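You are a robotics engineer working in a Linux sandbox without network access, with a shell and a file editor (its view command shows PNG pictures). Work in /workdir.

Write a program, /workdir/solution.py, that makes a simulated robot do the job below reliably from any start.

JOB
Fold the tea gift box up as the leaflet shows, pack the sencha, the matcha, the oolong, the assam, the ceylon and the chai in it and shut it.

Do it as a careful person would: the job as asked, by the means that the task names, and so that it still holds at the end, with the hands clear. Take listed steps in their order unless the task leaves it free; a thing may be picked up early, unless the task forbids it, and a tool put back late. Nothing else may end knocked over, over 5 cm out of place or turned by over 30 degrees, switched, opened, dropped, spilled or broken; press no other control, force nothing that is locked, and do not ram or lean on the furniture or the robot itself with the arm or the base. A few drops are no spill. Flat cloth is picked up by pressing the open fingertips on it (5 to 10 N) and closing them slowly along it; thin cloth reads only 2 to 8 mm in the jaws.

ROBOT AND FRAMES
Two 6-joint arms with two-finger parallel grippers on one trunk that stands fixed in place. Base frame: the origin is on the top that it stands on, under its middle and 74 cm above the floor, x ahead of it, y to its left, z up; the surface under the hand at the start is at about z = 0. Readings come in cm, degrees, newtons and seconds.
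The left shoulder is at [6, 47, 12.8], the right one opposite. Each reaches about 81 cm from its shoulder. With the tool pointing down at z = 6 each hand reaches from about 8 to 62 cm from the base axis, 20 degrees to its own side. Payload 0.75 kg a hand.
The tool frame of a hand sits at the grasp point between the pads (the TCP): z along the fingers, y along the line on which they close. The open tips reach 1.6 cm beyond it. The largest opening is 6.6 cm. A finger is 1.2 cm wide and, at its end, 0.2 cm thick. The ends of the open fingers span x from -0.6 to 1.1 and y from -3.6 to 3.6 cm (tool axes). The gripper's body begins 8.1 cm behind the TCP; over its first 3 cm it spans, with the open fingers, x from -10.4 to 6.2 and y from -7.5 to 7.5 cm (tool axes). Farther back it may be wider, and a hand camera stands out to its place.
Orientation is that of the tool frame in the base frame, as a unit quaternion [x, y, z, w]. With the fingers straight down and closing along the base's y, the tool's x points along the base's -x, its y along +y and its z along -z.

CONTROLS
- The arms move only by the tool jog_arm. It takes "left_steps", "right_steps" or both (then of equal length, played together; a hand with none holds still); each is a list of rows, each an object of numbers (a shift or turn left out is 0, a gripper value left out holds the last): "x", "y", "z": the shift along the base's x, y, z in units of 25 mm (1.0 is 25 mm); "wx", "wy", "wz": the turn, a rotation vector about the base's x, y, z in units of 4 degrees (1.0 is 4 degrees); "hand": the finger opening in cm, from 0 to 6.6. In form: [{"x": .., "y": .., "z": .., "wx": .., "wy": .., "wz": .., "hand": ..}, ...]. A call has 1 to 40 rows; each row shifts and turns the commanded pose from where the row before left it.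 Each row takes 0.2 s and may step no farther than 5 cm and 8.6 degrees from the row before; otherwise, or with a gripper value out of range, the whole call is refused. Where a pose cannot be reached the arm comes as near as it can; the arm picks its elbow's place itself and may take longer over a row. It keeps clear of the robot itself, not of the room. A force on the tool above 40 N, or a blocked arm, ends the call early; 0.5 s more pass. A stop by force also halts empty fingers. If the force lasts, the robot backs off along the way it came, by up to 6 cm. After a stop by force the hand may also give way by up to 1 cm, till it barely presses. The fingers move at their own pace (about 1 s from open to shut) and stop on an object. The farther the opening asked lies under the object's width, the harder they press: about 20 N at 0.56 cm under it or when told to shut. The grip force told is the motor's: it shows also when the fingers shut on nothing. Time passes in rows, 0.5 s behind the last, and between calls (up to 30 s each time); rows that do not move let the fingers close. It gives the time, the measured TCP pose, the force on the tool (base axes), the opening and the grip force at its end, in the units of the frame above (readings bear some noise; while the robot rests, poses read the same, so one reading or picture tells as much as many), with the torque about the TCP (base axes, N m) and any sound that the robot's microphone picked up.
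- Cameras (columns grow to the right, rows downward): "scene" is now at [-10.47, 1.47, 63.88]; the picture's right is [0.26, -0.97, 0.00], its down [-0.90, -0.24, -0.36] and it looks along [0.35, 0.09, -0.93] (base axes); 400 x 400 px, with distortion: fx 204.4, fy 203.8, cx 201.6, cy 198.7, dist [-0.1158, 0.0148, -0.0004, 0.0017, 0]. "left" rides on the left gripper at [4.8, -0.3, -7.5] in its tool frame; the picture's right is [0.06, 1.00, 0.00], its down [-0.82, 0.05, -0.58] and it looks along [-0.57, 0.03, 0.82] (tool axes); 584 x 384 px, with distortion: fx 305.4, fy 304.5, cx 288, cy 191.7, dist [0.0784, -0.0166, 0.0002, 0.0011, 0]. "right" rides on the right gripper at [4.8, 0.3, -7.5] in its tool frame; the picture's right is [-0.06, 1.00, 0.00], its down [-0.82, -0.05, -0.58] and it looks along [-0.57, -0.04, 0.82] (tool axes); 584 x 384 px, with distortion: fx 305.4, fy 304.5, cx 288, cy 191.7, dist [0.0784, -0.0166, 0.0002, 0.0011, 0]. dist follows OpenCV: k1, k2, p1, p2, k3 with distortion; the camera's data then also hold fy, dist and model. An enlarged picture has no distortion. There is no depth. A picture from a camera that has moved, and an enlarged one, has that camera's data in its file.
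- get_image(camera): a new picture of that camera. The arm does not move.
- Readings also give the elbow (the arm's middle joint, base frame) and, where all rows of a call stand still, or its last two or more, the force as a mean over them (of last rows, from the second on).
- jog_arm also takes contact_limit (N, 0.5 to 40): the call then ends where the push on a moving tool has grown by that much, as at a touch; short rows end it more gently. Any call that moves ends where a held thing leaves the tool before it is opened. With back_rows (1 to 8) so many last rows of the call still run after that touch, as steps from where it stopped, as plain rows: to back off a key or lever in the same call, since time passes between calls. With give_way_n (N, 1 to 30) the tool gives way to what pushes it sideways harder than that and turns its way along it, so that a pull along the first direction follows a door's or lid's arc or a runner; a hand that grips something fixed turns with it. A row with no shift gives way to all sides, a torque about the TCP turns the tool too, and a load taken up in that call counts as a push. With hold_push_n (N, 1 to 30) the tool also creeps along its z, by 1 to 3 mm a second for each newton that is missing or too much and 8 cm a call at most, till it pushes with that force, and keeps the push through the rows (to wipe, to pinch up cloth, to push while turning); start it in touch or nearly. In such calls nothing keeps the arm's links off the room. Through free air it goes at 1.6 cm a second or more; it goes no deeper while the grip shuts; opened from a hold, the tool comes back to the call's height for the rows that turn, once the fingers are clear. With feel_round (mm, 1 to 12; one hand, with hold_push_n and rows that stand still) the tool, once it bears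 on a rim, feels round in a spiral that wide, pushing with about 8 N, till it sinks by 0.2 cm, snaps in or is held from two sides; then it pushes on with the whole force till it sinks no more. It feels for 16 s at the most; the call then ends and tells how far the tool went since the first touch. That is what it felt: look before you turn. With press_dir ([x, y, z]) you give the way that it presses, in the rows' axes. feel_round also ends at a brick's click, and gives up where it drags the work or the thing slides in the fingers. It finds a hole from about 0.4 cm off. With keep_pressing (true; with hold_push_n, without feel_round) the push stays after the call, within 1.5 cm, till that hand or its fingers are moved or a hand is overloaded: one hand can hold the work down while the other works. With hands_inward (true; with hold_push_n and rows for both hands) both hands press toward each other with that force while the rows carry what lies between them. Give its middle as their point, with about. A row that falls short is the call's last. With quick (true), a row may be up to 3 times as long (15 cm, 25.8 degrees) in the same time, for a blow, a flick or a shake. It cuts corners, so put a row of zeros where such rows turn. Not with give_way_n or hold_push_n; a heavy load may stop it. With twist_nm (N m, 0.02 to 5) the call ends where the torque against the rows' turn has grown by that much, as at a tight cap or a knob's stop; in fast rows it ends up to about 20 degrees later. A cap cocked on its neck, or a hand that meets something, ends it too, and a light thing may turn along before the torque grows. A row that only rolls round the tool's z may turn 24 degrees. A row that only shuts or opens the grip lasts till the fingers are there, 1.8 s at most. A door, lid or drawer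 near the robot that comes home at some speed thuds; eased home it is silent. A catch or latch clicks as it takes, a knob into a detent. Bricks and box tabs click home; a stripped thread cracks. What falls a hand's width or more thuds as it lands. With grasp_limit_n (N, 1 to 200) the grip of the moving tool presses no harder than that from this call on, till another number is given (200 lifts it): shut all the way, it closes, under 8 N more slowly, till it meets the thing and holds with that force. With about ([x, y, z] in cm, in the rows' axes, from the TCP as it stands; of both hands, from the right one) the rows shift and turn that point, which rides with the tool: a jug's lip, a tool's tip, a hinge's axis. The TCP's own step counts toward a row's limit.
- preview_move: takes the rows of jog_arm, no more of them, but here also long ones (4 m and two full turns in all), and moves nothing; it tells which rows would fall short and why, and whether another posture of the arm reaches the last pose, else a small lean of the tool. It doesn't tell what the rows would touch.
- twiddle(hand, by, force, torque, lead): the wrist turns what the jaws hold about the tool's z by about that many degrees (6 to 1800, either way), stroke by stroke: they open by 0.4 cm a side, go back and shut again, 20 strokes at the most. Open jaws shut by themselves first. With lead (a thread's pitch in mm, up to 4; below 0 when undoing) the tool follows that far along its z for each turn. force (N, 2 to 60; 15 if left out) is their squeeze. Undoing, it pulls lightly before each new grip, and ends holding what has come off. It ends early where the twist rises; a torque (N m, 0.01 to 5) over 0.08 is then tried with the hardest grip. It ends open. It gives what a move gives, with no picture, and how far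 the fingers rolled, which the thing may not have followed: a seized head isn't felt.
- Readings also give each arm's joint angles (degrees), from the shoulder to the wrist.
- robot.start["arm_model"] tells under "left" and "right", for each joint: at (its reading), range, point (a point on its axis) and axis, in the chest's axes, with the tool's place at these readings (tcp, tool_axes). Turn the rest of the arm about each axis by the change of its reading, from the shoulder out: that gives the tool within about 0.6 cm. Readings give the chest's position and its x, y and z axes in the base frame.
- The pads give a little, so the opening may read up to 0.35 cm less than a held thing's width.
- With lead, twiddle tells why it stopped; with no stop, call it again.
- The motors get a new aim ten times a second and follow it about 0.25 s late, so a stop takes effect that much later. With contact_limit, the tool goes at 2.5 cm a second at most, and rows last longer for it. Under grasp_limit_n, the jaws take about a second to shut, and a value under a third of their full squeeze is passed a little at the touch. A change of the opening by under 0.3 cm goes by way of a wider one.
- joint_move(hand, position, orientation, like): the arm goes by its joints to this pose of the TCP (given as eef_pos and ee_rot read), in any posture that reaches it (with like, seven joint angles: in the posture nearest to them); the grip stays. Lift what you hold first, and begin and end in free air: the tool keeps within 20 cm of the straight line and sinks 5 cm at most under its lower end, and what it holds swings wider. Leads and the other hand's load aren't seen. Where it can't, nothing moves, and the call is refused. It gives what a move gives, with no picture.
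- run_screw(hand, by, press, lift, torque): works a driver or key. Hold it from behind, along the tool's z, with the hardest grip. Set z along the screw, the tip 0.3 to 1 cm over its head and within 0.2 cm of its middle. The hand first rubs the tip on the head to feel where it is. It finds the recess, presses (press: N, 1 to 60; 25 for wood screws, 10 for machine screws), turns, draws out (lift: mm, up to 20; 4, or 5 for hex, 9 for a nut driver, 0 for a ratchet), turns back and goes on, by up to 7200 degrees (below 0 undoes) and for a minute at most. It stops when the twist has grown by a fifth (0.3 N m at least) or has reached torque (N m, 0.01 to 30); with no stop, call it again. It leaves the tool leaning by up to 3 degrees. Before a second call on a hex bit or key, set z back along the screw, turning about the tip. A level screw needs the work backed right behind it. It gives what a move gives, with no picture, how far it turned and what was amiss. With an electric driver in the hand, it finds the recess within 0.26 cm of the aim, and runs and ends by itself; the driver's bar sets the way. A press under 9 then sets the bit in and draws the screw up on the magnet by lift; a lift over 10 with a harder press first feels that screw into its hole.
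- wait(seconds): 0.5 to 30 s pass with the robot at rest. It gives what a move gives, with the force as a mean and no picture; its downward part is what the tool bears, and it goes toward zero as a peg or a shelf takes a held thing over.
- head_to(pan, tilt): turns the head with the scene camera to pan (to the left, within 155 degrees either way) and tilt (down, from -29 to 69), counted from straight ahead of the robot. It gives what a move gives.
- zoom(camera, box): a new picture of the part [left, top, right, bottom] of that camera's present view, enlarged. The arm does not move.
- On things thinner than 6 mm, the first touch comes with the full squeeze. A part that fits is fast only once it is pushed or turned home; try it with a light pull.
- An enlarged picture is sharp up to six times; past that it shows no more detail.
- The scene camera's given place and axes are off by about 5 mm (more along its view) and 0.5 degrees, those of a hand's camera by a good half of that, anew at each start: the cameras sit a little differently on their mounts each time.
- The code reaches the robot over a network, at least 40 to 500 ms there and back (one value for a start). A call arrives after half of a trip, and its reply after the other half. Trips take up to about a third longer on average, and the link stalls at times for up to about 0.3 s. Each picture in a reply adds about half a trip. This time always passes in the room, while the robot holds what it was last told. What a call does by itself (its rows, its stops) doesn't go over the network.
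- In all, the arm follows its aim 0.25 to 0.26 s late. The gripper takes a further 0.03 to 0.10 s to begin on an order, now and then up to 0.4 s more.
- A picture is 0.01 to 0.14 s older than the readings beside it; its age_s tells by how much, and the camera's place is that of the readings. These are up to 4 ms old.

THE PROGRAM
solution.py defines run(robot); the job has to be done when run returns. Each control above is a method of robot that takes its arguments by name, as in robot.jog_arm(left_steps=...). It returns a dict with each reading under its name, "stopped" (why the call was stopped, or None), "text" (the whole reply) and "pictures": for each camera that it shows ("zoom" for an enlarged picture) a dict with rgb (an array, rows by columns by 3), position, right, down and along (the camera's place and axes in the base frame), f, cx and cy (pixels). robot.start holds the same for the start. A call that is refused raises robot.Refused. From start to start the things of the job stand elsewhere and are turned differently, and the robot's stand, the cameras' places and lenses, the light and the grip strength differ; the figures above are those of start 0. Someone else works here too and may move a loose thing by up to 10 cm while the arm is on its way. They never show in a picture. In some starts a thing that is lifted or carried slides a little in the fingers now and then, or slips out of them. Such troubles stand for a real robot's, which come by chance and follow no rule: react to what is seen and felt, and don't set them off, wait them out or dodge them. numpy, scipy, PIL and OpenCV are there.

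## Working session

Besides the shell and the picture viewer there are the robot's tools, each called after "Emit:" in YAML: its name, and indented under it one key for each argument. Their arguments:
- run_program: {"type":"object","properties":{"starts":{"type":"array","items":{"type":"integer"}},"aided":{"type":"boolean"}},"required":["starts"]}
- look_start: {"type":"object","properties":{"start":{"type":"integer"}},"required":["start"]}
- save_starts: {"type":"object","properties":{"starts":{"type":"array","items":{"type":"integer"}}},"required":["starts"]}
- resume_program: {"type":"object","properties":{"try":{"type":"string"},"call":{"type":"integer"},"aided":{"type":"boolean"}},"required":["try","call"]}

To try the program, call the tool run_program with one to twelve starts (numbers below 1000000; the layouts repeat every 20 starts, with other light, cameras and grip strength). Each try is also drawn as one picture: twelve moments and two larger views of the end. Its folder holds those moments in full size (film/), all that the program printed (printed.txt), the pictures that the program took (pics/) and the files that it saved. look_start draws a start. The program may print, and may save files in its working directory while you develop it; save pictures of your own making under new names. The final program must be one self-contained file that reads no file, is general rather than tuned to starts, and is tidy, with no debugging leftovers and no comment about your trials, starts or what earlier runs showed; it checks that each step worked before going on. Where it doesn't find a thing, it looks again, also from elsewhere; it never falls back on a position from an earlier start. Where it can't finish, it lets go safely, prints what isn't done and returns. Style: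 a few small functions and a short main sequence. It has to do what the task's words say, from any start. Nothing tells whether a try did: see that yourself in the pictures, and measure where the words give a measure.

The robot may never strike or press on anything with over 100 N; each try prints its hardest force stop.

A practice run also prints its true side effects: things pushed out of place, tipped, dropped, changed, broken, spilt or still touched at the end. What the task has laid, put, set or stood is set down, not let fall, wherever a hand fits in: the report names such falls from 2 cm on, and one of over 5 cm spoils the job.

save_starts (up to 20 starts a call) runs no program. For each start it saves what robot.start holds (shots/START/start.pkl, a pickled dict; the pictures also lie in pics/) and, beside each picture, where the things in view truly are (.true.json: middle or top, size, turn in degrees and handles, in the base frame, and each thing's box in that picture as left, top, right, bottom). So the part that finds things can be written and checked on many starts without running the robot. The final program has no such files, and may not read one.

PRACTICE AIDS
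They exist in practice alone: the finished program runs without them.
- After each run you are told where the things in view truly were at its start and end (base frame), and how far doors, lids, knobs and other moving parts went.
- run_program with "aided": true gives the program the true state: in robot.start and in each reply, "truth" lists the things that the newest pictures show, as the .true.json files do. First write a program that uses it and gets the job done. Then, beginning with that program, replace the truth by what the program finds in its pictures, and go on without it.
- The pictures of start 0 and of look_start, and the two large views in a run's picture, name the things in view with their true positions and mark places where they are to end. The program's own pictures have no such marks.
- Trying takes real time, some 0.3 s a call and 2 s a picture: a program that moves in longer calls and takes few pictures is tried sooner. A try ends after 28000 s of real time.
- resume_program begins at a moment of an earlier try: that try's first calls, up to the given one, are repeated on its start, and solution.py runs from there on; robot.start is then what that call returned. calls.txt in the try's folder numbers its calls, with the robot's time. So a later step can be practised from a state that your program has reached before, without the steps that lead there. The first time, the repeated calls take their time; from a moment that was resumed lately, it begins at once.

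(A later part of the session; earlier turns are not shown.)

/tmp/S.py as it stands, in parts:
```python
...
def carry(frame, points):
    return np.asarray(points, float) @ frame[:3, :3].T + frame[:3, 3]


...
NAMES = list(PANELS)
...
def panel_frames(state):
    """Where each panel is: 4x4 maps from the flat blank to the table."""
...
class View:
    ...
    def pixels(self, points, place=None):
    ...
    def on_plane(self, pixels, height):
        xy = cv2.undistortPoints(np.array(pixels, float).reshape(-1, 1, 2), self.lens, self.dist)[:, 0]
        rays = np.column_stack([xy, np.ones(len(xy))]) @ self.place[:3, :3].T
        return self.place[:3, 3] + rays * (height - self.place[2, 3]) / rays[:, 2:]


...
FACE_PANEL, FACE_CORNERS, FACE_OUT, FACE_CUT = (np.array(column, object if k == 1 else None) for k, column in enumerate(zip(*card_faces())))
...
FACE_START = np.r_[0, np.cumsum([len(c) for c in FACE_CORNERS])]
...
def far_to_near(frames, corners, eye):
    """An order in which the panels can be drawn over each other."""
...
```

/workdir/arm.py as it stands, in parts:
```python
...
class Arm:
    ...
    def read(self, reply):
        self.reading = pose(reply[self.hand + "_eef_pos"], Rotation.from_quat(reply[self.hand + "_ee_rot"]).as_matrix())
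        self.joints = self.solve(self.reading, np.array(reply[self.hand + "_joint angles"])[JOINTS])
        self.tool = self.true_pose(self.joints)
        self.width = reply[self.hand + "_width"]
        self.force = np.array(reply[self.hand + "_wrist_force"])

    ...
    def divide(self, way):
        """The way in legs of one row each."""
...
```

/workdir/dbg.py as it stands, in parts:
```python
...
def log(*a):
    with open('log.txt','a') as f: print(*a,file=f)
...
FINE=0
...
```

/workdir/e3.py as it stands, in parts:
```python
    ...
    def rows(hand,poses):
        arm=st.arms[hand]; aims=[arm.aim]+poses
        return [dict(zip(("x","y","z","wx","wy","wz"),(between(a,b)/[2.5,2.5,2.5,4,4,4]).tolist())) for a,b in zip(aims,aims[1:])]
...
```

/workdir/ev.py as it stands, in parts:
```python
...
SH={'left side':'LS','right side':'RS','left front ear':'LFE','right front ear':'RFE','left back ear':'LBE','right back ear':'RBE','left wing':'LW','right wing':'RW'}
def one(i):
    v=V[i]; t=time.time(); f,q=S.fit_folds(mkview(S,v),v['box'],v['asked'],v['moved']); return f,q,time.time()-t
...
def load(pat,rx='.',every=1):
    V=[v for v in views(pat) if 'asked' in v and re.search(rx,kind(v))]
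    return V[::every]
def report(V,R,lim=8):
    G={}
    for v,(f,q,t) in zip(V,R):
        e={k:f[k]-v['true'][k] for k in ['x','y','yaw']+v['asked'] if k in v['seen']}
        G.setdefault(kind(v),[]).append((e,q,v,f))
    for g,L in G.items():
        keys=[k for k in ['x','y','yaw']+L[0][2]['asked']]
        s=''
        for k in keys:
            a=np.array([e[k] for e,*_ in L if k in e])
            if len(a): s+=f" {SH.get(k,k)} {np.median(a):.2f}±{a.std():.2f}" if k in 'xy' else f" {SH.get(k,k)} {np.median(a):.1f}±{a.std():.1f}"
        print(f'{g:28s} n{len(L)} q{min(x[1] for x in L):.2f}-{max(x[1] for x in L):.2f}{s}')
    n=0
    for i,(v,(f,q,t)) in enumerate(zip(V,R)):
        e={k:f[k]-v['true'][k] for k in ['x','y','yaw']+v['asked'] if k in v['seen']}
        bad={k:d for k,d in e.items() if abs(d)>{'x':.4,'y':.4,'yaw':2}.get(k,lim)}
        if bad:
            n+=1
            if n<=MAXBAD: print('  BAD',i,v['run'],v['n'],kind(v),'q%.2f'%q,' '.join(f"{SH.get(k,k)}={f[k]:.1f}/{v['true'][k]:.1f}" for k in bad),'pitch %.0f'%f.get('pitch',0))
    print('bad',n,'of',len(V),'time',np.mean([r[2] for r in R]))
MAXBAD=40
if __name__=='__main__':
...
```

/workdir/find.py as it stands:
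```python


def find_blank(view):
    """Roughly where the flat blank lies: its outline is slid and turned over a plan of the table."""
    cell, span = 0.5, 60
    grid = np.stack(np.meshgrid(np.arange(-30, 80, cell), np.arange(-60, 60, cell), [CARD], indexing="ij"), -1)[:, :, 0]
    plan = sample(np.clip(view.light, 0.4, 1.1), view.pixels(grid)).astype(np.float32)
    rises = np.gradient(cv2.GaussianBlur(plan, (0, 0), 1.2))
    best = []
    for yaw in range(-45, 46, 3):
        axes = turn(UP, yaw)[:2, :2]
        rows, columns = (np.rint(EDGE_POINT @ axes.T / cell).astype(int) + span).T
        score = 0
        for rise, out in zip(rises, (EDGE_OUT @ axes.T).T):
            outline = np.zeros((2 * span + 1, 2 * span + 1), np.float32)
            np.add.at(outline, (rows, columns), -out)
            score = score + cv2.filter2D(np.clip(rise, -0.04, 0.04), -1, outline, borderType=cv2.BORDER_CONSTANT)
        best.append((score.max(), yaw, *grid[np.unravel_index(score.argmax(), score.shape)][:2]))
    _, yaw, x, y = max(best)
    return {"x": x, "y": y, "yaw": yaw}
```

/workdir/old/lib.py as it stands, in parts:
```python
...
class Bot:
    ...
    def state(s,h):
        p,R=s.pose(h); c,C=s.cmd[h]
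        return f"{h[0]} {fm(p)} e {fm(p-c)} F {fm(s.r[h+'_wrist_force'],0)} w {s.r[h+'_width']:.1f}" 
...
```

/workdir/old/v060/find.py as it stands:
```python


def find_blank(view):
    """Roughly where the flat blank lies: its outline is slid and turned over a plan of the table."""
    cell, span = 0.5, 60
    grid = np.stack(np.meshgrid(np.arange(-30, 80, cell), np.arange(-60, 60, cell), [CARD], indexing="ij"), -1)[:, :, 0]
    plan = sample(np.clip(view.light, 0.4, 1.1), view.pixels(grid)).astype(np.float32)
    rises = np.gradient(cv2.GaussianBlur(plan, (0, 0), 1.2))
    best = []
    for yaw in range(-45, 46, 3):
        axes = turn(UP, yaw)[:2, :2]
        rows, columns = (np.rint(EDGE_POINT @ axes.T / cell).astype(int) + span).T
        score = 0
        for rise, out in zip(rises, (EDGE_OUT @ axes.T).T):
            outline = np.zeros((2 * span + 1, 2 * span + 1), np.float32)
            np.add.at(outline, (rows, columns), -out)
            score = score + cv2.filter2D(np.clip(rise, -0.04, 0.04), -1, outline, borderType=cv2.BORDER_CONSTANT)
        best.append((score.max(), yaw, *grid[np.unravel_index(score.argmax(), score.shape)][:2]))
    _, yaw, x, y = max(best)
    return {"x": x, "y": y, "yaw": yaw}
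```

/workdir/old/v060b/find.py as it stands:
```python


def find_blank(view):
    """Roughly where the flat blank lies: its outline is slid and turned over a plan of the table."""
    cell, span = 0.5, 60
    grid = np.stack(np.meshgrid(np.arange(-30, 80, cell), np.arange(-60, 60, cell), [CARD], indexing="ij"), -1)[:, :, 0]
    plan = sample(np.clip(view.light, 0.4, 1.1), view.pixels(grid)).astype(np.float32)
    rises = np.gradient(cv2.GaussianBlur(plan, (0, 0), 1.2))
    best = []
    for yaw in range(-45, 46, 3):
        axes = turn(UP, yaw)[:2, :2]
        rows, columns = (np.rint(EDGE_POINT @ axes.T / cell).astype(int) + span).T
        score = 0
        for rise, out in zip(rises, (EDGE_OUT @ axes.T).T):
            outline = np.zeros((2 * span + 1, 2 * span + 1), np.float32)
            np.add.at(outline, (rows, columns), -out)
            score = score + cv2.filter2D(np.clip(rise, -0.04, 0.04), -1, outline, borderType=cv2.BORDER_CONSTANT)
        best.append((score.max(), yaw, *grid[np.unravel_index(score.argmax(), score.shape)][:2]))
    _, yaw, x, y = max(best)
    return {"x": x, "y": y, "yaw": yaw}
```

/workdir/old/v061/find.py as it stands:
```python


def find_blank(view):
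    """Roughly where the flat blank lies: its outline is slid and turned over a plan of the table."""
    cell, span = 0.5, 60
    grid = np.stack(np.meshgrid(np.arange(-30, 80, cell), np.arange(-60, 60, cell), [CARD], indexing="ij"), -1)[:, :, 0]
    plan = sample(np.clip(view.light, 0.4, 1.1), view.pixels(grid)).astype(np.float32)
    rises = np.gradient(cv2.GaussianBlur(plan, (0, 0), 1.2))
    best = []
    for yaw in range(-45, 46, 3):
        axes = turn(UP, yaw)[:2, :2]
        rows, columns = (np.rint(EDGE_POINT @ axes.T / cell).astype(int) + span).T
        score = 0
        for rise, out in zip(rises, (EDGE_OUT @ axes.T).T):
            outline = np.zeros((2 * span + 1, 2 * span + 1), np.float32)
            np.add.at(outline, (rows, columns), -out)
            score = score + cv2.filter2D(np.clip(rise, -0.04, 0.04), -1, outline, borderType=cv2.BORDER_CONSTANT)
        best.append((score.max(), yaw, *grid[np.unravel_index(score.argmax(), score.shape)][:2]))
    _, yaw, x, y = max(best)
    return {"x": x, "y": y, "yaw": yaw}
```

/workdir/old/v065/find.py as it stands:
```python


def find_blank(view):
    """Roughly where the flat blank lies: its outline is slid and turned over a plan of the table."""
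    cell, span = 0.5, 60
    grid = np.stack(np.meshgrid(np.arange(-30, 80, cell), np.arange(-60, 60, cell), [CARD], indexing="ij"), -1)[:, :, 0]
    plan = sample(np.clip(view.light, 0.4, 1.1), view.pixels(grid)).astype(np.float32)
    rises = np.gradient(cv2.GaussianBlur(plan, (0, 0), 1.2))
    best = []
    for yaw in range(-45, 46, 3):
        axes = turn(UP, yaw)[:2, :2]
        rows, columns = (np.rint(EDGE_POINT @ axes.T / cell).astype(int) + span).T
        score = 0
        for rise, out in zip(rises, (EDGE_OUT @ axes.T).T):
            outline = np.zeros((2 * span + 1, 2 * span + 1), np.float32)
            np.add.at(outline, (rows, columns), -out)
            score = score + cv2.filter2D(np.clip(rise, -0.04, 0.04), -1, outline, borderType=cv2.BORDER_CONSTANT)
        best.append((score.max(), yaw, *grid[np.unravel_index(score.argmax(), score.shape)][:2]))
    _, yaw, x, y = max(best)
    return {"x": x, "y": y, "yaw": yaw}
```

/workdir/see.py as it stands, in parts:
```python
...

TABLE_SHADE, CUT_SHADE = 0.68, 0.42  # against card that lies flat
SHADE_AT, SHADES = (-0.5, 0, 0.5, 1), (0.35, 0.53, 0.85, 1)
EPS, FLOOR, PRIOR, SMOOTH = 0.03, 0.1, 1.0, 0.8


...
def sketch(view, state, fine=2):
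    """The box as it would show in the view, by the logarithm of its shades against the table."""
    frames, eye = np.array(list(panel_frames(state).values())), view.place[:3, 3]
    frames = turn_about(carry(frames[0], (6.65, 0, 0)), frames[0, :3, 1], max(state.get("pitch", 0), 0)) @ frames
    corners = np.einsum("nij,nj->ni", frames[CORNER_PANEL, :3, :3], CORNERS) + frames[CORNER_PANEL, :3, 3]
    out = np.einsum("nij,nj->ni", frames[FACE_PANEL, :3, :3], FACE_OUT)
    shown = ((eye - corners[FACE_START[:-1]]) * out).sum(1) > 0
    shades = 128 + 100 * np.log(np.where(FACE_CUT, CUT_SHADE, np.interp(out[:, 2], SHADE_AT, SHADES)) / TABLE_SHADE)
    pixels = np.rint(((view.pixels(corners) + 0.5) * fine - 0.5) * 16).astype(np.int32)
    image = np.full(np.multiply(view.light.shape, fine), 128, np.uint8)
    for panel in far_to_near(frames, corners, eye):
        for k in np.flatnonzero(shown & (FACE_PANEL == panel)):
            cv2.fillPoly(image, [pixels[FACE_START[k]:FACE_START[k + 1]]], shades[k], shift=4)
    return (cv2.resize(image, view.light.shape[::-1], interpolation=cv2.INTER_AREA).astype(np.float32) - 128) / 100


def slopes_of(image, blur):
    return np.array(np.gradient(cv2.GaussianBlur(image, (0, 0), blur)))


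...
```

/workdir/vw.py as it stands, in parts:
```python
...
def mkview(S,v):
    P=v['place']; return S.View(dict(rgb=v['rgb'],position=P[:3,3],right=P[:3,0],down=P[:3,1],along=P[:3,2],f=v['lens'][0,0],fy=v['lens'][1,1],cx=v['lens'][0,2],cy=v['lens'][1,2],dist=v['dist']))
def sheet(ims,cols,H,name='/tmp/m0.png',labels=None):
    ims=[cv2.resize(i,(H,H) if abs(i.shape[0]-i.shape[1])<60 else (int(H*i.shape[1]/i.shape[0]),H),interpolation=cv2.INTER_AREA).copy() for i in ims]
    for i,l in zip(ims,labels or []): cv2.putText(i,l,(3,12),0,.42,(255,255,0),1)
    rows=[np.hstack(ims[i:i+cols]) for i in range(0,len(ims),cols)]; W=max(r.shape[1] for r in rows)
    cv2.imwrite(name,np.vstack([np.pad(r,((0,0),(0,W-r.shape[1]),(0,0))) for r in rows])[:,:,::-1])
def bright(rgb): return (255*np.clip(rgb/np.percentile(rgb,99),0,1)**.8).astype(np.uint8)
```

```bash
cd /workdir; python3 - <<'E'
s=open('see.py').read()
s=s.replace('''TABLE_SHADE, CUT_SHADE = 0.68, 0.42  # against card that lies flat
SHADE_AT, SHADES = (-0.5, 0, 0.5, 1), (0.35, 0.53, 0.85, 1)
EPS, FLOOR, PRIOR, SMOOTH = 0.03, 0.1, 1.0, 0.8
''','''CUT_SHADE = 0.62
SHADE_AT, SHADES = (-0.25, 0, 0.2, 0.6, 1), (0.47, 0.8, 1.0, 1.36, 1.48)
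EPS, FLOOR, PRIOR, LAM = 0.035, 0.1, 4.0, 0.4
''')
s=s.replace('''np.interp(out[:, 2], SHADE_AT, SHADES)) / TABLE_SHADE)''','''np.interp(out @ (0.25, 0, 1), SHADE_AT, SHADES)))''')
a=s.index('def slopes_of')
s=s[:a]+'''def edges_of(image, blur):
    """An image's slopes at that scale, as complex numbers that never grow past one."""
    image = cv2.GaussianBlur(image, (0, 0), blur) if blur < 1.5 else cv2.GaussianBlur(cv2.pyrDown(image), (0, 0), blur / 2 - 0.3)
    dx, dy = (cv2.Sobel(image, -1, k, 1 - k, ksize=1) for k in (1, 0))
    scale = 1 / np.sqrt(dx * dx + dy * dy + 4 * EPS ** 2)
    return dx * scale, dy * scale


def fit_folds(view, state, panels, moved):
    """Draws the box in many ways, and gives the state whose edges match the picture's best, and how well they do."""
    seen = {blur: edges_of(np.log(view.light + FLOOR), blur - 0.3) for blur in (2.5, 1.0)}
    clear = {blur: cv2.resize(view.clear, seen[blur][0].shape[::-1]) for blur in seen}
    loose = {"x": moved, "y": moved, "yaw": 4 * moved, **{name: 3 for name in NAMES[1:] if state[name]}, **{name: 15 for name in panels}}
    expected = {**state, "pitch": 0}
    if state["left wing"] or state["flap"]:
        loose["pitch"] = 4

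    def doubt(guess):
        return PRIOR * sum(np.log1p(((guess[key] - expected[key]) / spread) ** 2) for key, spread in loose.items())

    def match(guess, blur):
        drawn = edges_of(sketch(view, guess), blur)
        return np.sum([(np.vdot(d * clear[blur], s), np.vdot(d * clear[blur], d)) for d, s in zip(drawn, seen[blur])], 0)

    def placings(guess, turned):
        guess = {**guess, "yaw": guess["yaw"] + turned}
        drawn = edges_of(sketch(view, guess), 2.5)
        fits = sum(cv2.matchTemplate(np.pad(s * clear[2.5], 25), d, cv2.TM_CCORR) for d, s in zip(drawn, seen[2.5]))
        middle = view.pixels(np.array([guess["x"], guess["y"], 2]))
        x, y, _ = view.on_plane(middle + 2 * np.array(cv2.minMaxLoc(fits)[3]) - 50, 2)[0]
        return {**guess, "x": x, "y": y}

    def best(guesses, blur):
        return max(guesses, key=lambda guess: match(guess, blur) @ (1, -LAM) - doubt(guess))

    def varied(guess, key, shifts):
        if key == "pitch":
            return [{**guess, "pitch": guess["pitch"] + d, "back": guess["back"] + d} for d in shifts]
        return [{**guess, key: guess[key] + d} for d in shifts]

    now = best([expected] + [placings(expected, turned) for turned in np.arange(-12, 13, 1.5)], 2.5)
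    for key in sorted(panels, key=NAMES.index):
        now = best(varied(now, key, np.arange(-30, 150, 3) - now[key]), 2.5)
    for blur, size in ((2.5, 1), (1.0, 0.6), (1.0, 0.3)):
        for key in loose:
            now = best(varied(now, key, size * STEP.get(key, 2) * np.array([0, -1, 1, -2, 2, -3, 3])), blur)
    return now, np.divide(*match(now, 1.0))


STEP = {"x": 0.12, "y": 0.12, "yaw": 0.5, "back": 1, "lid": 1, "pitch": 1.5}
'''
open('see.py','w').write(s)
E
export OMP_NUM_THREADS=1 OPENBLAS_NUM_THREADS=1; time python3 ev.py '063_start*' '^(?!back tin|lid,back)'
```

```text
LBE lift_ear                 n11 q0.64-0.77 x -0.01±0.04 y -0.04±0.05 yaw -0.2±0.5 LBE -1.5±1.0
LS,LBE lift_ear              n11 q0.66-0.78 x -0.02±0.05 y -0.00±0.08 yaw -0.0±0.4 LS -1.8±1.3 LBE 1.8±2.5
LBE,LS straighten_ear        n11 q0.68-0.79 x 0.01±0.04 y -0.09±0.07 yaw -0.0±0.3 LBE -1.8±0.7 LS -2.7±1.1
LS fold_side                 n11 q0.67-0.79 x -0.03±0.05 y -0.07±0.06 yaw -0.1±0.3 LS -1.9±1.5
LS,LFE,LBE fold_side         n11 q0.68-0.79 x 0.01±0.03 y -0.08±0.06 yaw 0.0±0.3 LS -1.6±5.9 LBE 1.4±0.8
 seesaw                      n11 q0.74-0.82 x -0.03±0.06 y -0.12±0.06 yaw 0.0±0.3
RS seesaw                    n22 q0.72-0.83 x -0.01±0.05 y -0.13±0.08 yaw 0.1±0.3 RS -0.8±1.5
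RS fold_side                 n11 q0.78-0.83 x -0.01±0.03 y -0.09±0.08 yaw 0.0±0.3 RS -0.3±1.1
RS,RFE,RBE fold_side         n11 q0.74-0.80 x -0.02±0.07 y -0.10±0.07 yaw 0.1±0.4 RS 3.8±0.3 RBE -0.6±0.8
RS,RFE fold_front_ear        n13 q0.70-0.78 x -0.01±0.05 y -0.15±0.08 yaw -0.0±0.3
RFE,RS fold_front_ear        n12 q0.73-0.78 x -0.03±0.08 y -0.18±0.09 yaw 0.4±0.4
LS,LFE fold_front_ear        n11 q0.68-0.74 x -0.02±0.09 y -0.08±0.09 yaw 0.4±0.5
LFE,LS fold_front_ear        n11 q0.69-0.76 x -0.10±0.10 y -0.16±0.09 yaw 0.1±0.4
front,rim raise_front        n11 q0.60-0.71 x -0.13±0.07 y -0.18±0.08 yaw 0.2±0.4
front,rim roll_front         n11 q0.43-0.70 x -0.08±0.59 y -0.05±0.22 yaw 0.1±0.7 front 0.0±5.0 rim -6.7±12.2
 lock_front                  n11 q0.69-0.75 x -0.04±0.09 y -0.01±0.15 yaw -0.2±0.4
front,rim,inner lock_front   n11 q0.77-0.83 x -0.12±0.10 y -0.09±0.08 yaw 0.2±0.2 front 0.6±1.5 rim 4.6±10.5 inner 11.3±2.2
RBE sweep_back_ear           n11 q0.75-0.81 x -0.22±0.11 y -0.14±0.08 yaw -0.1±0.4
LBE sweep_back_ear           n11 q0.77-0.83 x -0.21±0.11 y -0.03±0.08 yaw -0.0±0.3 LBE -2.2±1.5
back,lid raise_back          n13 q0.67-0.83 x -0.05±0.06 y -0.03±0.07 yaw 0.1±0.4 back -2.1±7.8 lid -0.3±10.3
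flap,back fold_flap          n10 q0.71-0.79 x -0.12±0.07 y 0.01±0.09 yaw -0.3±0.4 flap 23.1±0.0 back -0.6±0.8
RW,back fold_wing            n10 q0.67-0.77 x -0.14±0.08 y -0.00±0.07 yaw -0.3±0.5 RW 7.2±1.0 back -0.5±0.6
LW,back fold_wing            n11 q0.65-0.76 x -0.10±0.11 y 0.08±0.13 yaw 0.0±0.7 LW -1.5±6.9 back -5.0±7.0
back fold_wing               n10 q0.65-0.76 x -0.11±0.12 y 0.03±0.11 yaw -0.3±0.8 back -1.5±2.5
LBE BO                       n9 q0.71-0.81 x -0.10±0.03 y 0.06±0.06 yaw -0.0±0.3 LBE -1.3±1.2
LS,LBE BO                    n3 q0.76-0.78 x -0.09±0.02 y 0.06±0.04 yaw -0.0±0.3 LS -5.1±0.0 LBE 0.8±1.4
back BO                      n1 q0.77-0.77 x -0.23±0.00 y 0.01±0.00 yaw 0.5±0.0 back -1.3±0.0
RFE,RS BO                    n1 q0.77-0.77 x 0.00±0.00 y -0.23±0.00 yaw 0.2±0.0
  BAD 15 063_start0 98 front,rim roll_front q0.65 rim=23.4/37.3 pitch 0
  BAD 17 063_start0 114 front,rim,inner lock_front q0.80 inner=100.8/90.7 pitch 0
  BAD 40 063_start1 95 front,rim roll_front q0.68 rim=17.6/38.1 pitch 0
  BAD 42 063_start1 111 front,rim,inner lock_front q0.77 inner=102.0/91.0 pitch 0
  BAD 47 063_start1 152 RW,back fold_wing q0.70 RW=108.4/99.4 pitch 0
  BAD 67 063_start11 102 front,rim roll_front q0.43 x=18.2/16.4 y=14.4/15.2 front=51.6/41.6 pitch -4
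  BAD 69 063_start11 119 front,rim,inner lock_front q0.79 inner=101.4/90.4 pitch 0
  BAD 74 063_start11 162 RW,back fold_wing q0.75 RW=106.8/97.5 pitch 0
  BAD 92 063_start13 94 front,rim roll_front q0.61 rim=54.0/37.2 pitch 0
  BAD 94 063_start13 110 front,rim,inner lock_front q0.80 inner=102.0/90.7 pitch 0
  BAD 97 063_start13 134 back,lid raise_back q0.67 back=22.2/-0.1 lid=0.0/37.4 pitch 0
  BAD 115 063_start14 96 front,rim roll_front q0.65 x=14.2/14.8 rim=23.4/37.1 pitch 0
  BAD 117 063_start14 112 front,rim,inner lock_front q0.83 inner=102.0/90.7 pitch 0
  BAD 123 063_start14 165 LW,back fold_wing q0.66 LW=88.2/96.6 back=-6.2/15.4 pitch 0
  BAD 152 063_start17 95 front,rim roll_front q0.70 rim=23.6/35.8 pitch 0
  BAD 154 063_start17 111 front,rim,inner lock_front q0.81 rim=95.0/86.5 pitch 0
  BAD 160 063_start17 160 LW,back fold_wing q0.66 back=6.0/14.6 pitch 0
  BAD 177 063_start19 100 front,rim roll_front q0.69 rim=49.2/38.7 pitch 0
  BAD 179 063_start19 116 front,rim,inner lock_front q0.78 rim=55.8/86.9 inner=103.8/92.1 pitch 0
  BAD 183 063_start19 148 flap,back fold_flap q0.78 flap=97.8/74.7 pitch 0
  BAD 184 063_start19 157 RW,back fold_wing q0.76 RW=106.2/97.9 pitch -0
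  BAD 204 063_start2 110 front,rim,inner lock_front q0.78 inner=105.6/90.2 pitch 0
  BAD 216 063_start4 38 LS,LFE,LBE fold_side q0.72 LS=102.8/84.0 pitch 0
  BAD 229 063_start4 110 front,rim,inner lock_front q0.83 inner=105.6/90.2 pitch 0
  BAD 253 063_start6 95 front,rim roll_front q0.64 rim=22.6/37.9 pitch 0
  BAD 255 063_start6 111 front,rim,inner lock_front q0.79 inner=105.0/91.9 pitch 0
  BAD 260 063_start6 156 RW,back fold_wing q0.67 RW=105.4/97.2 pitch -1
  BAD 261 063_start6 164 LW,back fold_wing q0.65 LW=85.2/95.2 back=-0.9/15.8 pitch 1
  BAD 280 063_start9 104 front,rim roll_front q0.64 front=34.8/43.4 pitch 0
  BAD 282 063_start9 121 front,rim,inner lock_front q0.81 inner=102.0/90.1 pitch 1
  BAD 288 063_start9 176 LW,back fold_wing q0.65 LW=18.4/0.1 back=2.4/16.8 pitch 0
bad 31 of 291 time 0.851288933934215
real	2m7.268s
user	4m5.881s
sys	0m1.019s
```

```bash
cd /workdir; cat > ov.py <<'E'
"""ov.py PATTERN REGEX i j k : picture | fit | truth for the results in /tmp/R.pkl"""
import sys,pickle; sys.path[:0]=['/workdir','/tmp']
from ev import *
V=load(sys.argv[1],sys.argv[2]); R=pickle.load(open('/tmp/R.pkl','rb')); ims=[]; L=[]
for a in sys.argv[3:]:
    a,*crop=a.split(':'); i=int(a); v=V[i]; w=mkview(S,v); f=R[i][0]
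    t={**v['box'],**{k:v['true'][k] for k in v['seen']}}
    x0,y0,n=map(int,crop) if crop else (0,0,400)
    for im,l in ((bright(v['rgb']),f"{v['run']} {v['n']}"),(S.sketch(w,f),' '.join(f'{f[k]:.0f}' for k in v['asked'])+f" p{f['pitch']:.0f}"),(S.sketch(w,t),'true '+' '.join(f'{t[k]:.0f}' for k in v['asked']))):
        if im.ndim==2: im=np.dstack([np.clip(165*np.exp(im),0,255).astype(np.uint8)]*3)
        ims.append(cv2.resize(im[y0:y0+n,x0:x0+n],(400,400),interpolation=cv2.INTER_CUBIC)); L.append(l)
sheet(ims,3 if len(ims)<10 else 6,400 if len(ims)<10 else 300,labels=L)
E
python3 ov.py '063_start*' '^(?!back tin|lid,back)' 184:150:20:220 123 216:30:60:260
```

```text
(no output)
```

View /tmp/m0.png

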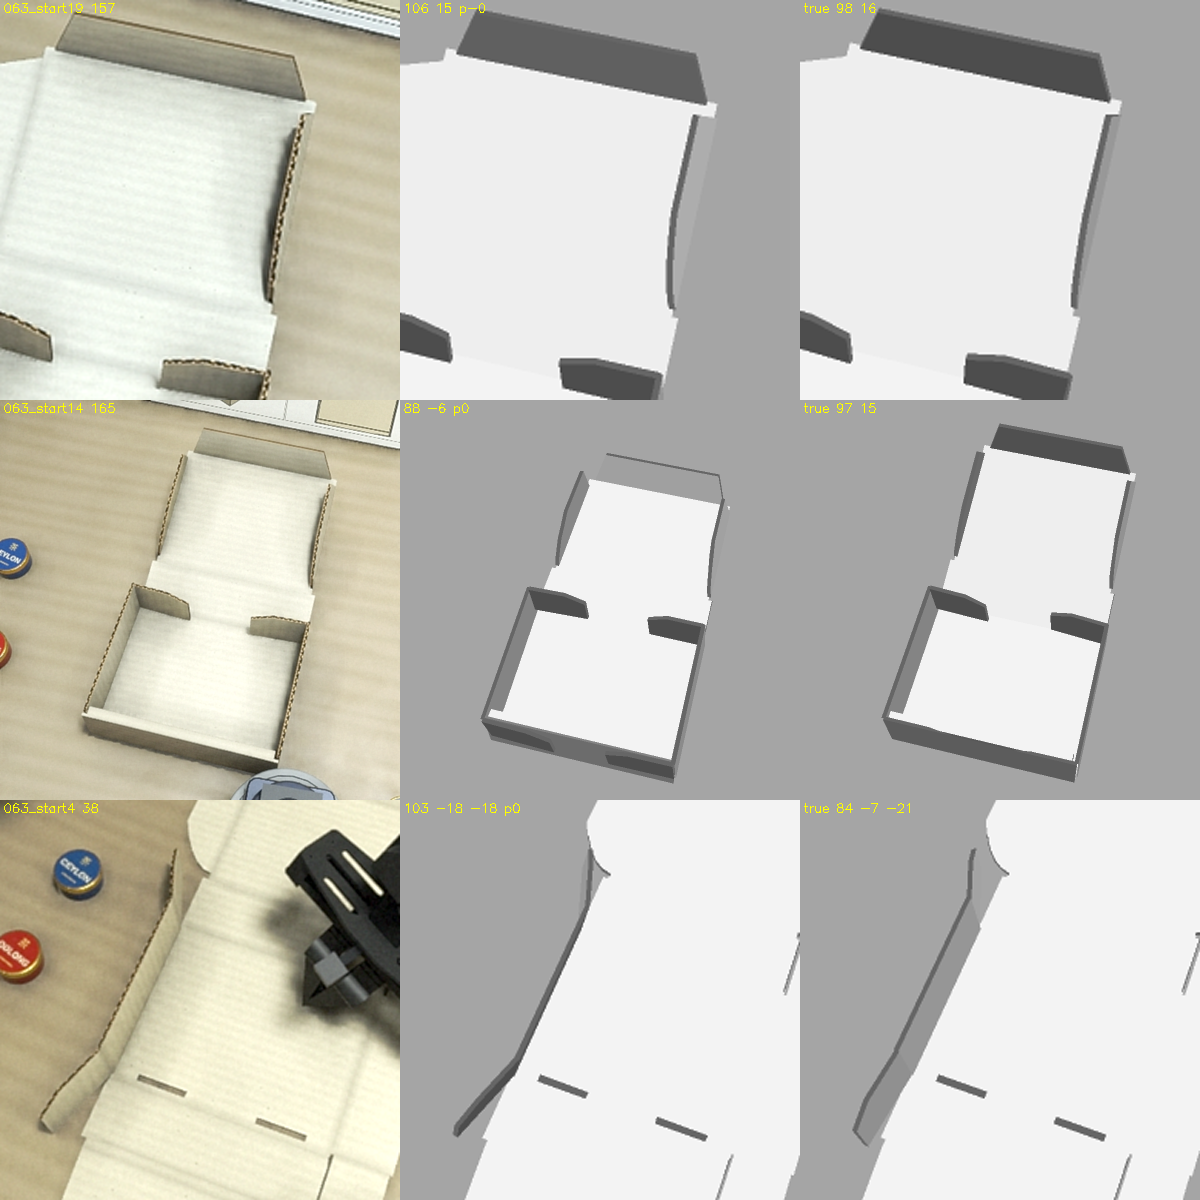

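```bash
cd /workdir; python3 - <<'E'
s=open('see.py').read()
s=s.replace("EPS, FLOOR, PRIOR, LAM = 0.035, 0.1, 4.0, 0.4","EPS, FLOOR, PRIOR, LAM, SPREAD, SCAN, FINE = 0.035, 0.1, 10.0, 0.4, 7, 2, 1.0")
s=s.replace("**{name: 15 for name in panels}","**{name: SPREAD for name in panels}")
s=s.replace("now = best(varied(now, key, np.arange(-30, 150, 3) - now[key]), 2.5)","now = best(varied(now, key, np.r_[0, np.arange(-30 * ('ear' in key), 125, SCAN * STEP.get(key, 2) / 2) - now[key]]), FINE)")
s=s.replace("for blur in (2.5, 1.0)}","for blur in (2.5, FINE)}").replace("((2.5, 1), (1.0, 0.6), (1.0, 0.3))","((FINE, 1), (FINE, 0.5))").replace("match(now, 1.0)","match(now, FINE)")
s=s.replace("match(guess, blur) @ (1, -LAM) - doubt(guess)","match(guess, blur) @ (1, -LAM) * blur - doubt(guess)")
s=s.replace("    for key in sorted(panels, key=NAMES.index):","""    for key in ("x", "y", "yaw", "pitch"):
        if key in loose:
            now = best(varied(now, key, STEP[key] * np.array([0, -1, 1, -2, 2, -3, 3, 4, -4])), FINE)
    for key in sorted(panels, key=NAMES.index):""")
open('see.py','w').write(s)
s=open('ev.py').read()
s=s.replace("""        print(f'{g:28s}""","""            if k in L[0][2]['asked'] and len(a)<len(L): s+=f" [{SH.get(k,k)} "+'/'.join(f'{x:.0f}' for x in np.percentile([f[k] for e,q,v,f in L if k not in e],[0,25,50,75,100]))+']'
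        print(f'{g:24s}""")
open('ev.py','w').write(s)
E
export OMP_NUM_THREADS=1 OPENBLAS_NUM_THREADS=1; time python3 ev.py '063_start*' '^(?!back tin|lid,back|front,rim,inner|.*BO|LBE lift|LS fold|RS fold|RS sees| sees)'
```

```text
LS,LBE lift_ear          n11 q0.66-0.75 x -0.01±0.05 y -0.03±0.07 yaw 0.2±0.5 LS -1.5±0.7 LBE 2.0±2.1
LBE,LS straighten_ear    n11 q0.68-0.79 x 0.00±0.05 y -0.06±0.06 yaw -0.1±0.3 LBE -0.9±1.4 LS -1.8±0.5
LS,LFE,LBE fold_side     n11 q0.65-0.78 x 0.02±0.04 y -0.05±0.05 yaw -0.1±0.3 LS -0.1±9.9 [LFE -17/-15/-10/-8/-5] LBE 1.1±2.5
RS,RFE,RBE fold_side     n11 q0.74-0.79 x -0.04±0.06 y -0.09±0.08 yaw 0.1±0.4 RS 3.5±0.6 [RFE -8/-6/-5/-4/-3] RBE 0.2±0.6
RS,RFE fold_front_ear    n13 q0.71-0.77 x -0.01±0.06 y -0.08±0.07 yaw -0.1±0.4 [RS 82/83/83/84/85] [RFE -9/-7/-6/-4/76]
RFE,RS fold_front_ear    n12 q0.71-0.77 x -0.06±0.07 y -0.12±0.10 yaw 0.2±0.5 [RFE 77/77/78/79/82] [RS 80/83/84/84/85]
LS,LFE fold_front_ear    n11 q0.65-0.75 x -0.09±0.08 y -0.12±0.08 yaw 0.3±0.4 [LS 77/79/81/81/112] [LFE -18/-15/-12/-9/-6]
LFE,LS fold_front_ear    n11 q0.68-0.76 x -0.06±0.09 y -0.11±0.07 yaw 0.3±0.4 [LFE 76/78/78/79/80] [LS 80/80/82/82/111]
front,rim raise_front    n11 q0.53-0.70 x -0.04±0.09 y -0.07±0.06 yaw 0.2±0.4 [front 34/42/43/44/46] [rim 19/36/37/38/39]
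front,rim roll_front     n11 q0.39-0.72 x -0.11±0.62 y 0.00±0.23 yaw 0.1±0.5 front 2.3±3.4 rim -1.8±7.3 [rim 36/36/36/36/36]
 lock_front              n11 q0.66-0.73 x 0.01±0.10 y 0.05±0.12 yaw -0.1±0.5
RBE sweep_back_ear       n11 q0.76-0.81 x -0.15±0.13 y -0.08±0.09 yaw -0.1±0.3 [RBE 65/90/91/92/93]
LBE sweep_back_ear       n11 q0.73-0.82 x -0.16±0.08 y -0.04±0.10 yaw -0.2±0.4 LBE -1.5±1.3
back,lid raise_back      n13 q0.65-0.84 x -0.03±0.08 y -0.03±0.09 yaw 0.1±0.4 back -2.4±7.3 [back 36/36/36/36/38] lid 0.0±9.5
flap,back fold_flap      n10 q0.73-0.81 x -0.14±0.11 y -0.04±0.08 yaw -0.2±0.5 flap 29.3±0.0 [flap 41/106/107/109/113] back -0.6±0.7
RW,back fold_wing        n10 q0.68-0.78 x -0.10±0.10 y -0.02±0.08 yaw -0.3±0.5 RW 7.4±0.9 back -0.5±0.8
LW,back fold_wing        n11 q0.61-0.78 x -0.13±0.14 y 0.01±0.13 yaw -0.1±0.9 LW -1.7±3.4 back -3.3±2.7
back fold_wing           n10 q0.64-0.75 x -0.05±0.19 y 0.05±0.11 yaw -0.1±0.7 back -1.7±2.9
  BAD 2 063_start0 38 LS,LFE,LBE fold_side q0.67 LS=102.0/84.0 pitch 0
  BAD 20 063_start1 38 LS,LFE,LBE fold_side q0.65 LS=101.0/84.0 pitch 0
  BAD 27 063_start1 95 front,rim roll_front q0.66 rim=16.0/38.1 pitch 2
  BAD 47 063_start11 102 front,rim roll_front q0.39 x=18.3/16.4 y=14.4/15.2 front=51.0/41.6 pitch 0
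  BAD 53 063_start11 162 RW,back fold_wing q0.75 RW=106.0/97.5 pitch 0
  BAD 65 063_start13 94 front,rim roll_front q0.55 x=14.6/15.1 rim=28.0/37.2 pitch 0
  BAD 69 063_start13 134 back,lid raise_back q0.65 back=20.5/-0.1 lid=2.0/37.4 pitch -6
  BAD 81 063_start14 96 front,rim roll_front q0.66 x=14.3/14.8 pitch 0
  BAD 110 063_start19 39 LS,LFE,LBE fold_side q0.67 LS=100.0/82.9 pitch 0
  BAD 122 063_start19 148 flap,back fold_flap q0.77 flap=104.0/74.7 pitch 0
  BAD 142 063_start2 159 LW,back fold_wing q0.65 back=7.0/15.4 pitch 0
  BAD 146 063_start4 38 LS,LFE,LBE fold_side q0.71 LS=102.0/84.0 pitch 0
  BAD 159 063_start4 155 RW,back fold_wing q0.77 RW=103.0/94.5 pitch 0
  BAD 164 063_start6 38 LS,LFE,LBE fold_side q0.66 LS=104.0/82.2 pitch 0
  BAD 197 063_start9 176 LW,back fold_wing q0.74 LW=9.0/0.1 pitch 0
bad 15 of 200 time 1.1046515107154846
real	1m54.014s
user	3m39.462s
sys	0m1.018s
```

```bash
cd /workdir; export OMP_NUM_THREADS=1 OPENBLAS_NUM_THREADS=1; sed -i 's/^MAXBAD=40/MAXBAD=int(os.environ.get("MB",40))/' ev.py; P='^(LS,LFE,LBE|flap,back|RW,back|LW,back|front,rim r)'; export MB=0
python3 ev.py '06[13]_start*' "$P" 2 'SHADES=(0.75,0.88,1.0,1.36,1.48);CUT_SHADE=0.45'; python3 ev.py '06[13]_start*' "$P" 2 'SHADES=(0.9,0.95,1.0,1.3,1.4);CUT_SHADE=0.5;LAM=0.2'; python3 ev.py '06[13]_start*' "$P" 2 'SHADES=(0.75,0.88,1.0,1.36,1.48);CUT_SHADE=0.55;LAM=0.2;EPS=0.02'
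```

```text
LS,LFE,LBE fold_side     n13 q0.63-0.73 x -0.05±0.05 y -0.02±0.04 yaw 0.0±0.3 LS -0.9±5.1 [LFE -15/-14/-11/-10/-5] LBE 0.6±0.9
front,rim roll_front     n12 q0.53-0.66 x -0.53±0.34 y 0.04±0.13 yaw -0.3±0.5 front 0.6±3.7 rim -0.3±7.0 [rim 40/40/40/40/40]
RW,back fold_wing        n11 q0.69-0.75 x -0.07±0.07 y -0.02±0.05 yaw -0.1±0.6 RW 8.0±0.6 back -0.1±1.2
flap,back fold_flap      n9 q0.73-0.77 x -0.19±0.08 y -0.01±0.09 yaw 0.0±0.5 flap -1.7±0.0 [flap 60/99/112/112/114] back 0.9±0.9
LW,back fold_wing        n9 q0.54-0.71 x 0.00±0.21 y 0.11±0.07 yaw 0.0±0.6 LW -0.2±4.8 back -1.8±1.1
front,rim raise_front    n7 q0.54-0.61 x -0.06±0.31 y -0.07±0.09 yaw 0.2±0.5 [front 34/41/42/43/44] [rim 22/38/38/42/55]
bad 17 of 61 time 1.11053517998242
LS,LFE,LBE fold_side     n13 q0.66-0.75 x -0.04±0.06 y -0.02±0.04 yaw -0.0±0.3 LS -1.0±0.5 [LFE -16/-15/-12/-10/-10] LBE 0.4±0.7
front,rim roll_front     n12 q0.52-0.66 x -0.51±0.36 y 0.01±0.13 yaw -0.2±0.5 front -3.6±4.7 rim -2.1±9.7 [rim 39/39/39/39/39]
RW,back fold_wing        n11 q0.69-0.75 x -0.07±0.07 y -0.04±0.07 yaw -0.1±0.5 RW 8.1±1.0 back -0.2±0.5
flap,back fold_flap      n9 q0.66-0.78 x -0.23±0.09 y -0.00±0.13 yaw -0.4±0.6 flap 0.3±0.0 [flap 60/69/73/75/112] back -0.1±0.9
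LW,back fold_wing        n9 q0.56-0.72 x 0.00±0.23 y 0.09±0.09 yaw 0.1±0.6 LW -0.4±4.8 back -1.5±1.4
front,rim raise_front    n7 q0.56-0.62 x -0.10±0.36 y -0.07±0.11 yaw 0.2±0.6 [front 32/37/43/45/50] [rim 20/36/38/38/56]
bad 20 of 61 time 1.1806361362582347
LS,LFE,LBE fold_side     n13 q0.62-0.73 x -0.05±0.06 y -0.02±0.04 yaw 0.1±0.3 LS -0.9±6.7 [LFE -16/-12/-11/-10/-4] LBE 0.6±1.2
front,rim roll_front     n12 q0.53-0.68 x -0.29±0.31 y -0.02±0.12 yaw -0.3±0.4 front -2.9±5.0 rim -2.3±10.7 [rim 42/42/42/42/42]
RW,back fold_wing        n11 q0.67-0.75 x -0.14±0.07 y 0.03±0.08 yaw -0.3±0.6 RW 7.7±0.8 back 0.6±1.0
flap,back fold_flap      n9 q0.75-0.78 x -0.19±0.10 y -0.05±0.07 yaw -0.2±0.5 flap -2.7±0.0 [flap 57/110/112/112/114] back 0.0±1.1
LW,back fold_wing        n9 q0.48-0.74 x -0.04±0.15 y 0.09±0.10 yaw 0.0±0.7 LW -1.2±2.5 back -1.5±4.3
front,rim raise_front    n7 q0.55-0.66 x -0.06±0.34 y -0.09±0.13 yaw 0.2±0.6 [front 34/42/43/44/46] [rim 18/20/37/38/56]
bad 17 of 61 time 1.1689936723865446
```

```bash
cd /workdir; cat > /tmp/t.py <<'E'
import sys; sys.path[:0]=['/workdir','/tmp']
from ev import *
ims=[];L=[]
def crop(v,panel,pt,n):
    w=mkview(S,v); t={**v['box'],**{k:v['true'][k] for k in v['seen']}}
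    c=w.pixels(S.carry(S.panel_frames(t)[panel],pt)).astype(int); rgb=np.pad(v['rgb'],((n,n),(n,n),(0,0)),mode='edge')[c[1]+n//2:c[1]+n//2+n,c[0]+n//2:c[0]+n//2+n]
    f=cv2.GaussianBlur(rgb.astype(np.float32),(0,0),.7); r=np.log((f[...,2]+4)/(f[...,0]+4)); r=np.clip(128+600*(r-np.median(r)),0,255).astype(np.uint8)
    return [cv2.resize(i,(390,390),interpolation=cv2.INTER_CUBIC) for i in (bright(rgb),np.dstack([r]*3))]
for v in load('063_start*','^flap,back')[:8:2]: ims+=crop(v,'flap',(25,0,0),170); L+=[v['run'],'']
for v in load('063_start*','^front,rim raise')[:4:2]: ims+=crop(v,'rim',(-11.5,0,0),190); L+=[v['run'],'']
sheet(ims,4,390,labels=L)
E
python3 /tmp/t.py
```

```text
(no output)
```

View /tmp/m0.png

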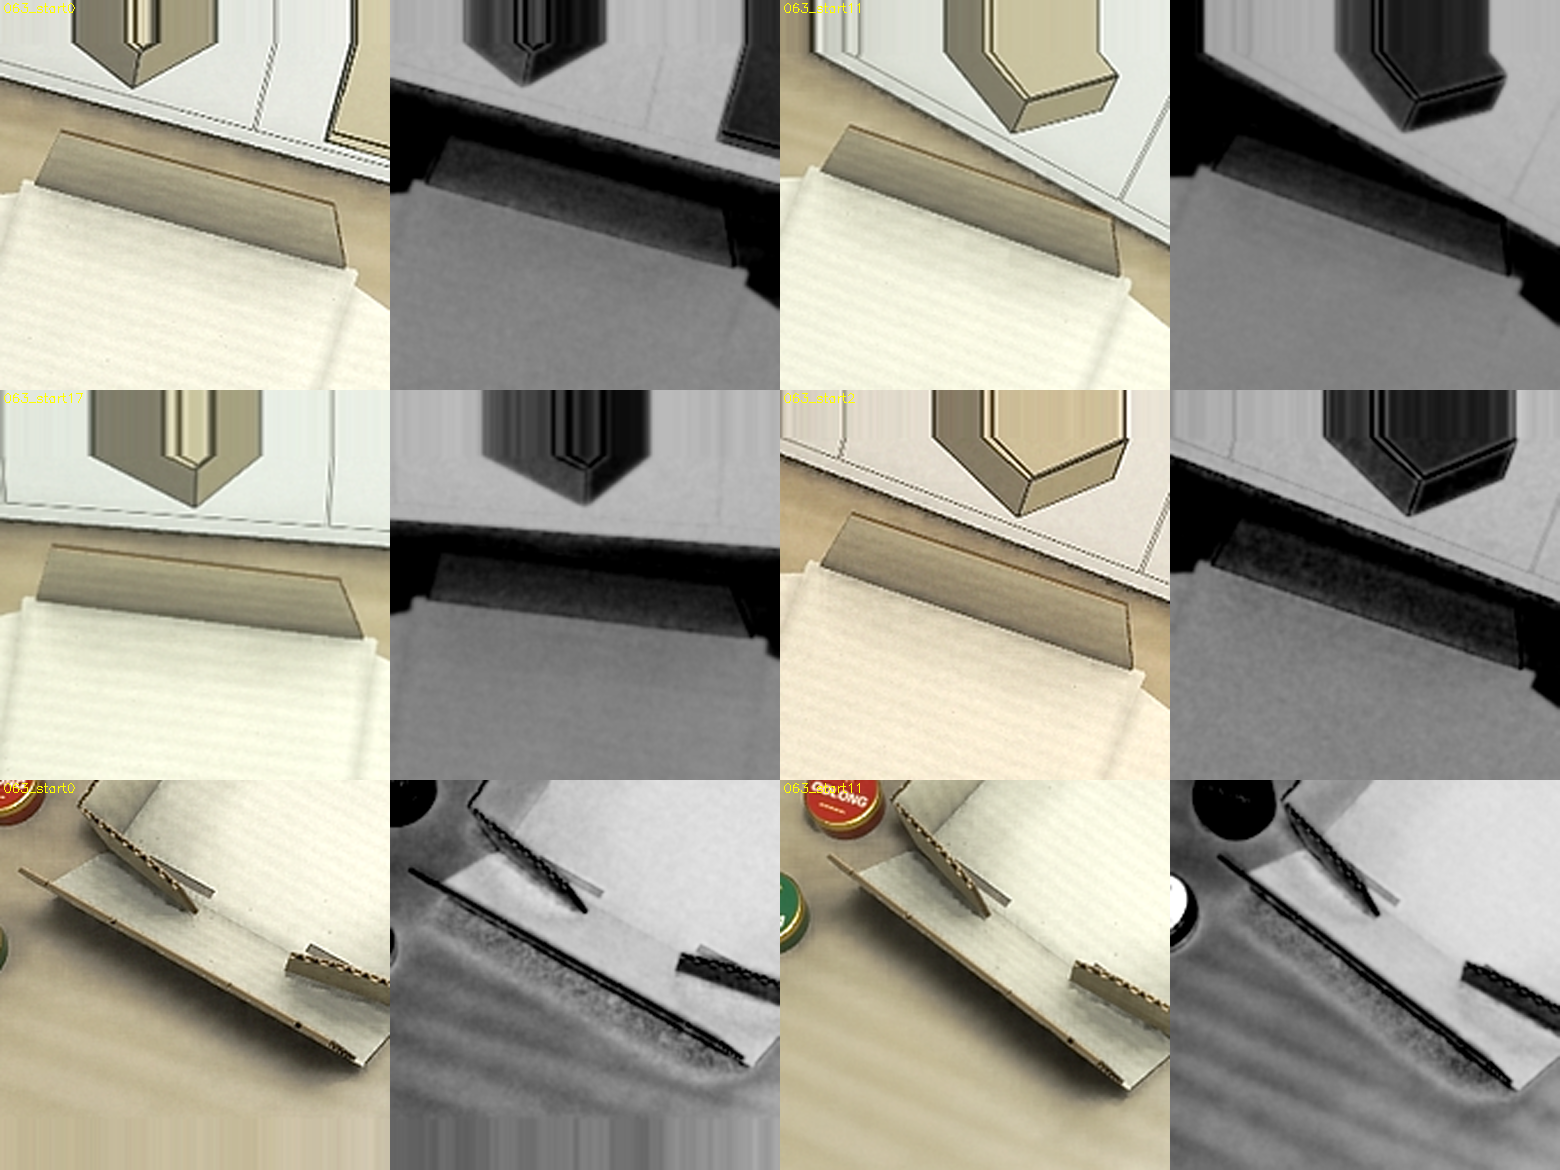

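```bash
cd /workdir; cat > /tmp/t.py <<'E'
import sys,time; sys.path[:0]=['/workdir','/tmp']
from ev import *
V=load('06[13]_start*'); rows={}; noise={}
for v in V[::3]:
    if 'shut' in v['step'] or 'tin' in v['step']: continue
    w=mkview(S,v); st={**v['box'],**{k:v['true'][k] for k in v['seen']}}
    f=cv2.GaussianBlur(v['rgb'].astype(np.float32),(0,0),.6); hue=np.log((f[...,2]+4)/(f[...,0]+4))
    frames=np.array(list(S.panel_frames(st).values())); eye=w.place[:3,3]
    corners=np.einsum("nij,nj->ni", frames[S.CORNER_PANEL, :3, :3], S.CORNERS) + frames[S.CORNER_PANEL, :3, 3]
    out=np.einsum("nij,nj->ni", frames[S.FACE_PANEL, :3, :3], S.FACE_OUT); shown=((eye-corners[S.FACE_START[:-1]])*out).sum(1)>0
    px=np.rint(w.pixels(corners)*16).astype(np.int32); im=np.full((400,400),255,np.uint8)
    for p in S.far_to_near(frames,corners,eye):
        for k in np.flatnonzero(shown&(S.FACE_PANEL==p)): cv2.fillPoly(im,[px[S.FACE_START[k]:S.FACE_START[k+1]]],int(k),shift=4)
    near=(cv2.dilate((im<255).astype(np.uint8),np.ones((41,41)))>0)&(cv2.dilate((im<255).astype(np.uint8),np.ones((15,15)))==0)&(w.clear>0)
    T=np.median(hue[near]); noise.setdefault(v['run'],[]).append(np.median(np.abs(np.gradient(hue)[0][near]))*1.48)
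    for k in np.unique(im)[:-1]:
        m=(im==k)
        if not S.FACE_CUT[k]: m=cv2.erode(m.astype(np.uint8),np.ones((5,5)))>0
        m&=w.clear>0
        if m.sum()>(40 if S.FACE_CUT[k] else 60): rows.setdefault((S.NAMES[S.FACE_PANEL[k]] if not S.FACE_CUT[k] and out[k,2]<.7 else 'cut' if S.FACE_CUT[k] else 'flat',int(S.FACE_OUT[k][2]),round(out[k,2]*5)/5),[]).append((np.percentile(hue[m],25) if S.FACE_CUT[k] else np.median(hue[m]))-T)
for k in sorted(rows,key=lambda k:(k[0]=='cut',k[2])):
    if len(rows[k])>3: print(k,len(rows[k]),np.percentile(rows[k],[10,50,90]).round(2))
print(np.round([np.mean(n) for n in noise.values()],4))
E
python3 /tmp/t.py
```

```text
('right front ear', -1, 0.0) 34 [-0.14 -0.1   0.05]
('front', -1, 0.0) 65 [-0.22 -0.17 -0.12]
('left side', 1, 0.0) 65 [0.01 0.03 0.31]
('left back ear', 1, 0.0) 65 [-0.08 -0.01  0.03]
('right side', -1, 0.0) 37 [-0.07 -0.03  0.  ]
('right back ear', -1, 0.0) 14 [-0.08 -0.05 -0.02]
('right back ear', 1, 0.0) 50 [-0.06  0.01  0.05]
('left wing', 1, 0.0) 6 [-0.03  0.01  0.04]
('flap', 1, 0.0) 17 [0.01 0.04 0.08]
('left side', 1, 0.2) 93 [0.03 0.06 0.08]
('left front ear', 1, 0.2) 72 [0.04 0.05 0.07]
('left back ear', 1, 0.2) 75 [0.05 0.06 0.08]
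('flap', 1, 0.2) 10 [0.07 0.08 0.08]
('right wing', -1, 0.2) 4 [-0.02 -0.    0.03]
('left side', 1, 0.6) 19 [0.11 0.13 0.16]
('left front ear', 1, 0.6) 19 [0.11 0.13 0.16]
('left back ear', 1, 0.6) 22 [0.11 0.13 0.15]
('flat', 1, 0.8) 58 [0.14 0.17 0.2 ]
('flat', 1, 1.0) 1607 [0.14 0.18 0.2 ]
('flat', -1, 1.0) 65 [0.13 0.17 0.19]
('cut', 0, 0.0) 728 [-0.04  0.08  0.2 ]
('cut', 0, 0.2) 54 [-0.32 -0.05  0.05]
('cut', 0, 0.4) 85 [-0.01  0.08  0.17]
('cut', 0, 0.6) 98 [-0.24 -0.15 -0.03]
('cut', 0, 0.8) 372 [-0.23 -0.13  0.11]
('cut', 1, 1.0) 240 [-0.03  0.02  0.06]
('cut', 0, 1.0) 874 [-0.25 -0.17  0.02]
[0.0095 0.0064 0.0085 0.0058 0.0061 0.0069 0.0075 0.0068 0.0068 0.0068
 0.0066 0.0073 0.0066 0.0093 0.0057 0.0075 0.0057 0.0088 0.0063 0.0065
 0.0078 0.0069 0.0066 0.0053]
```

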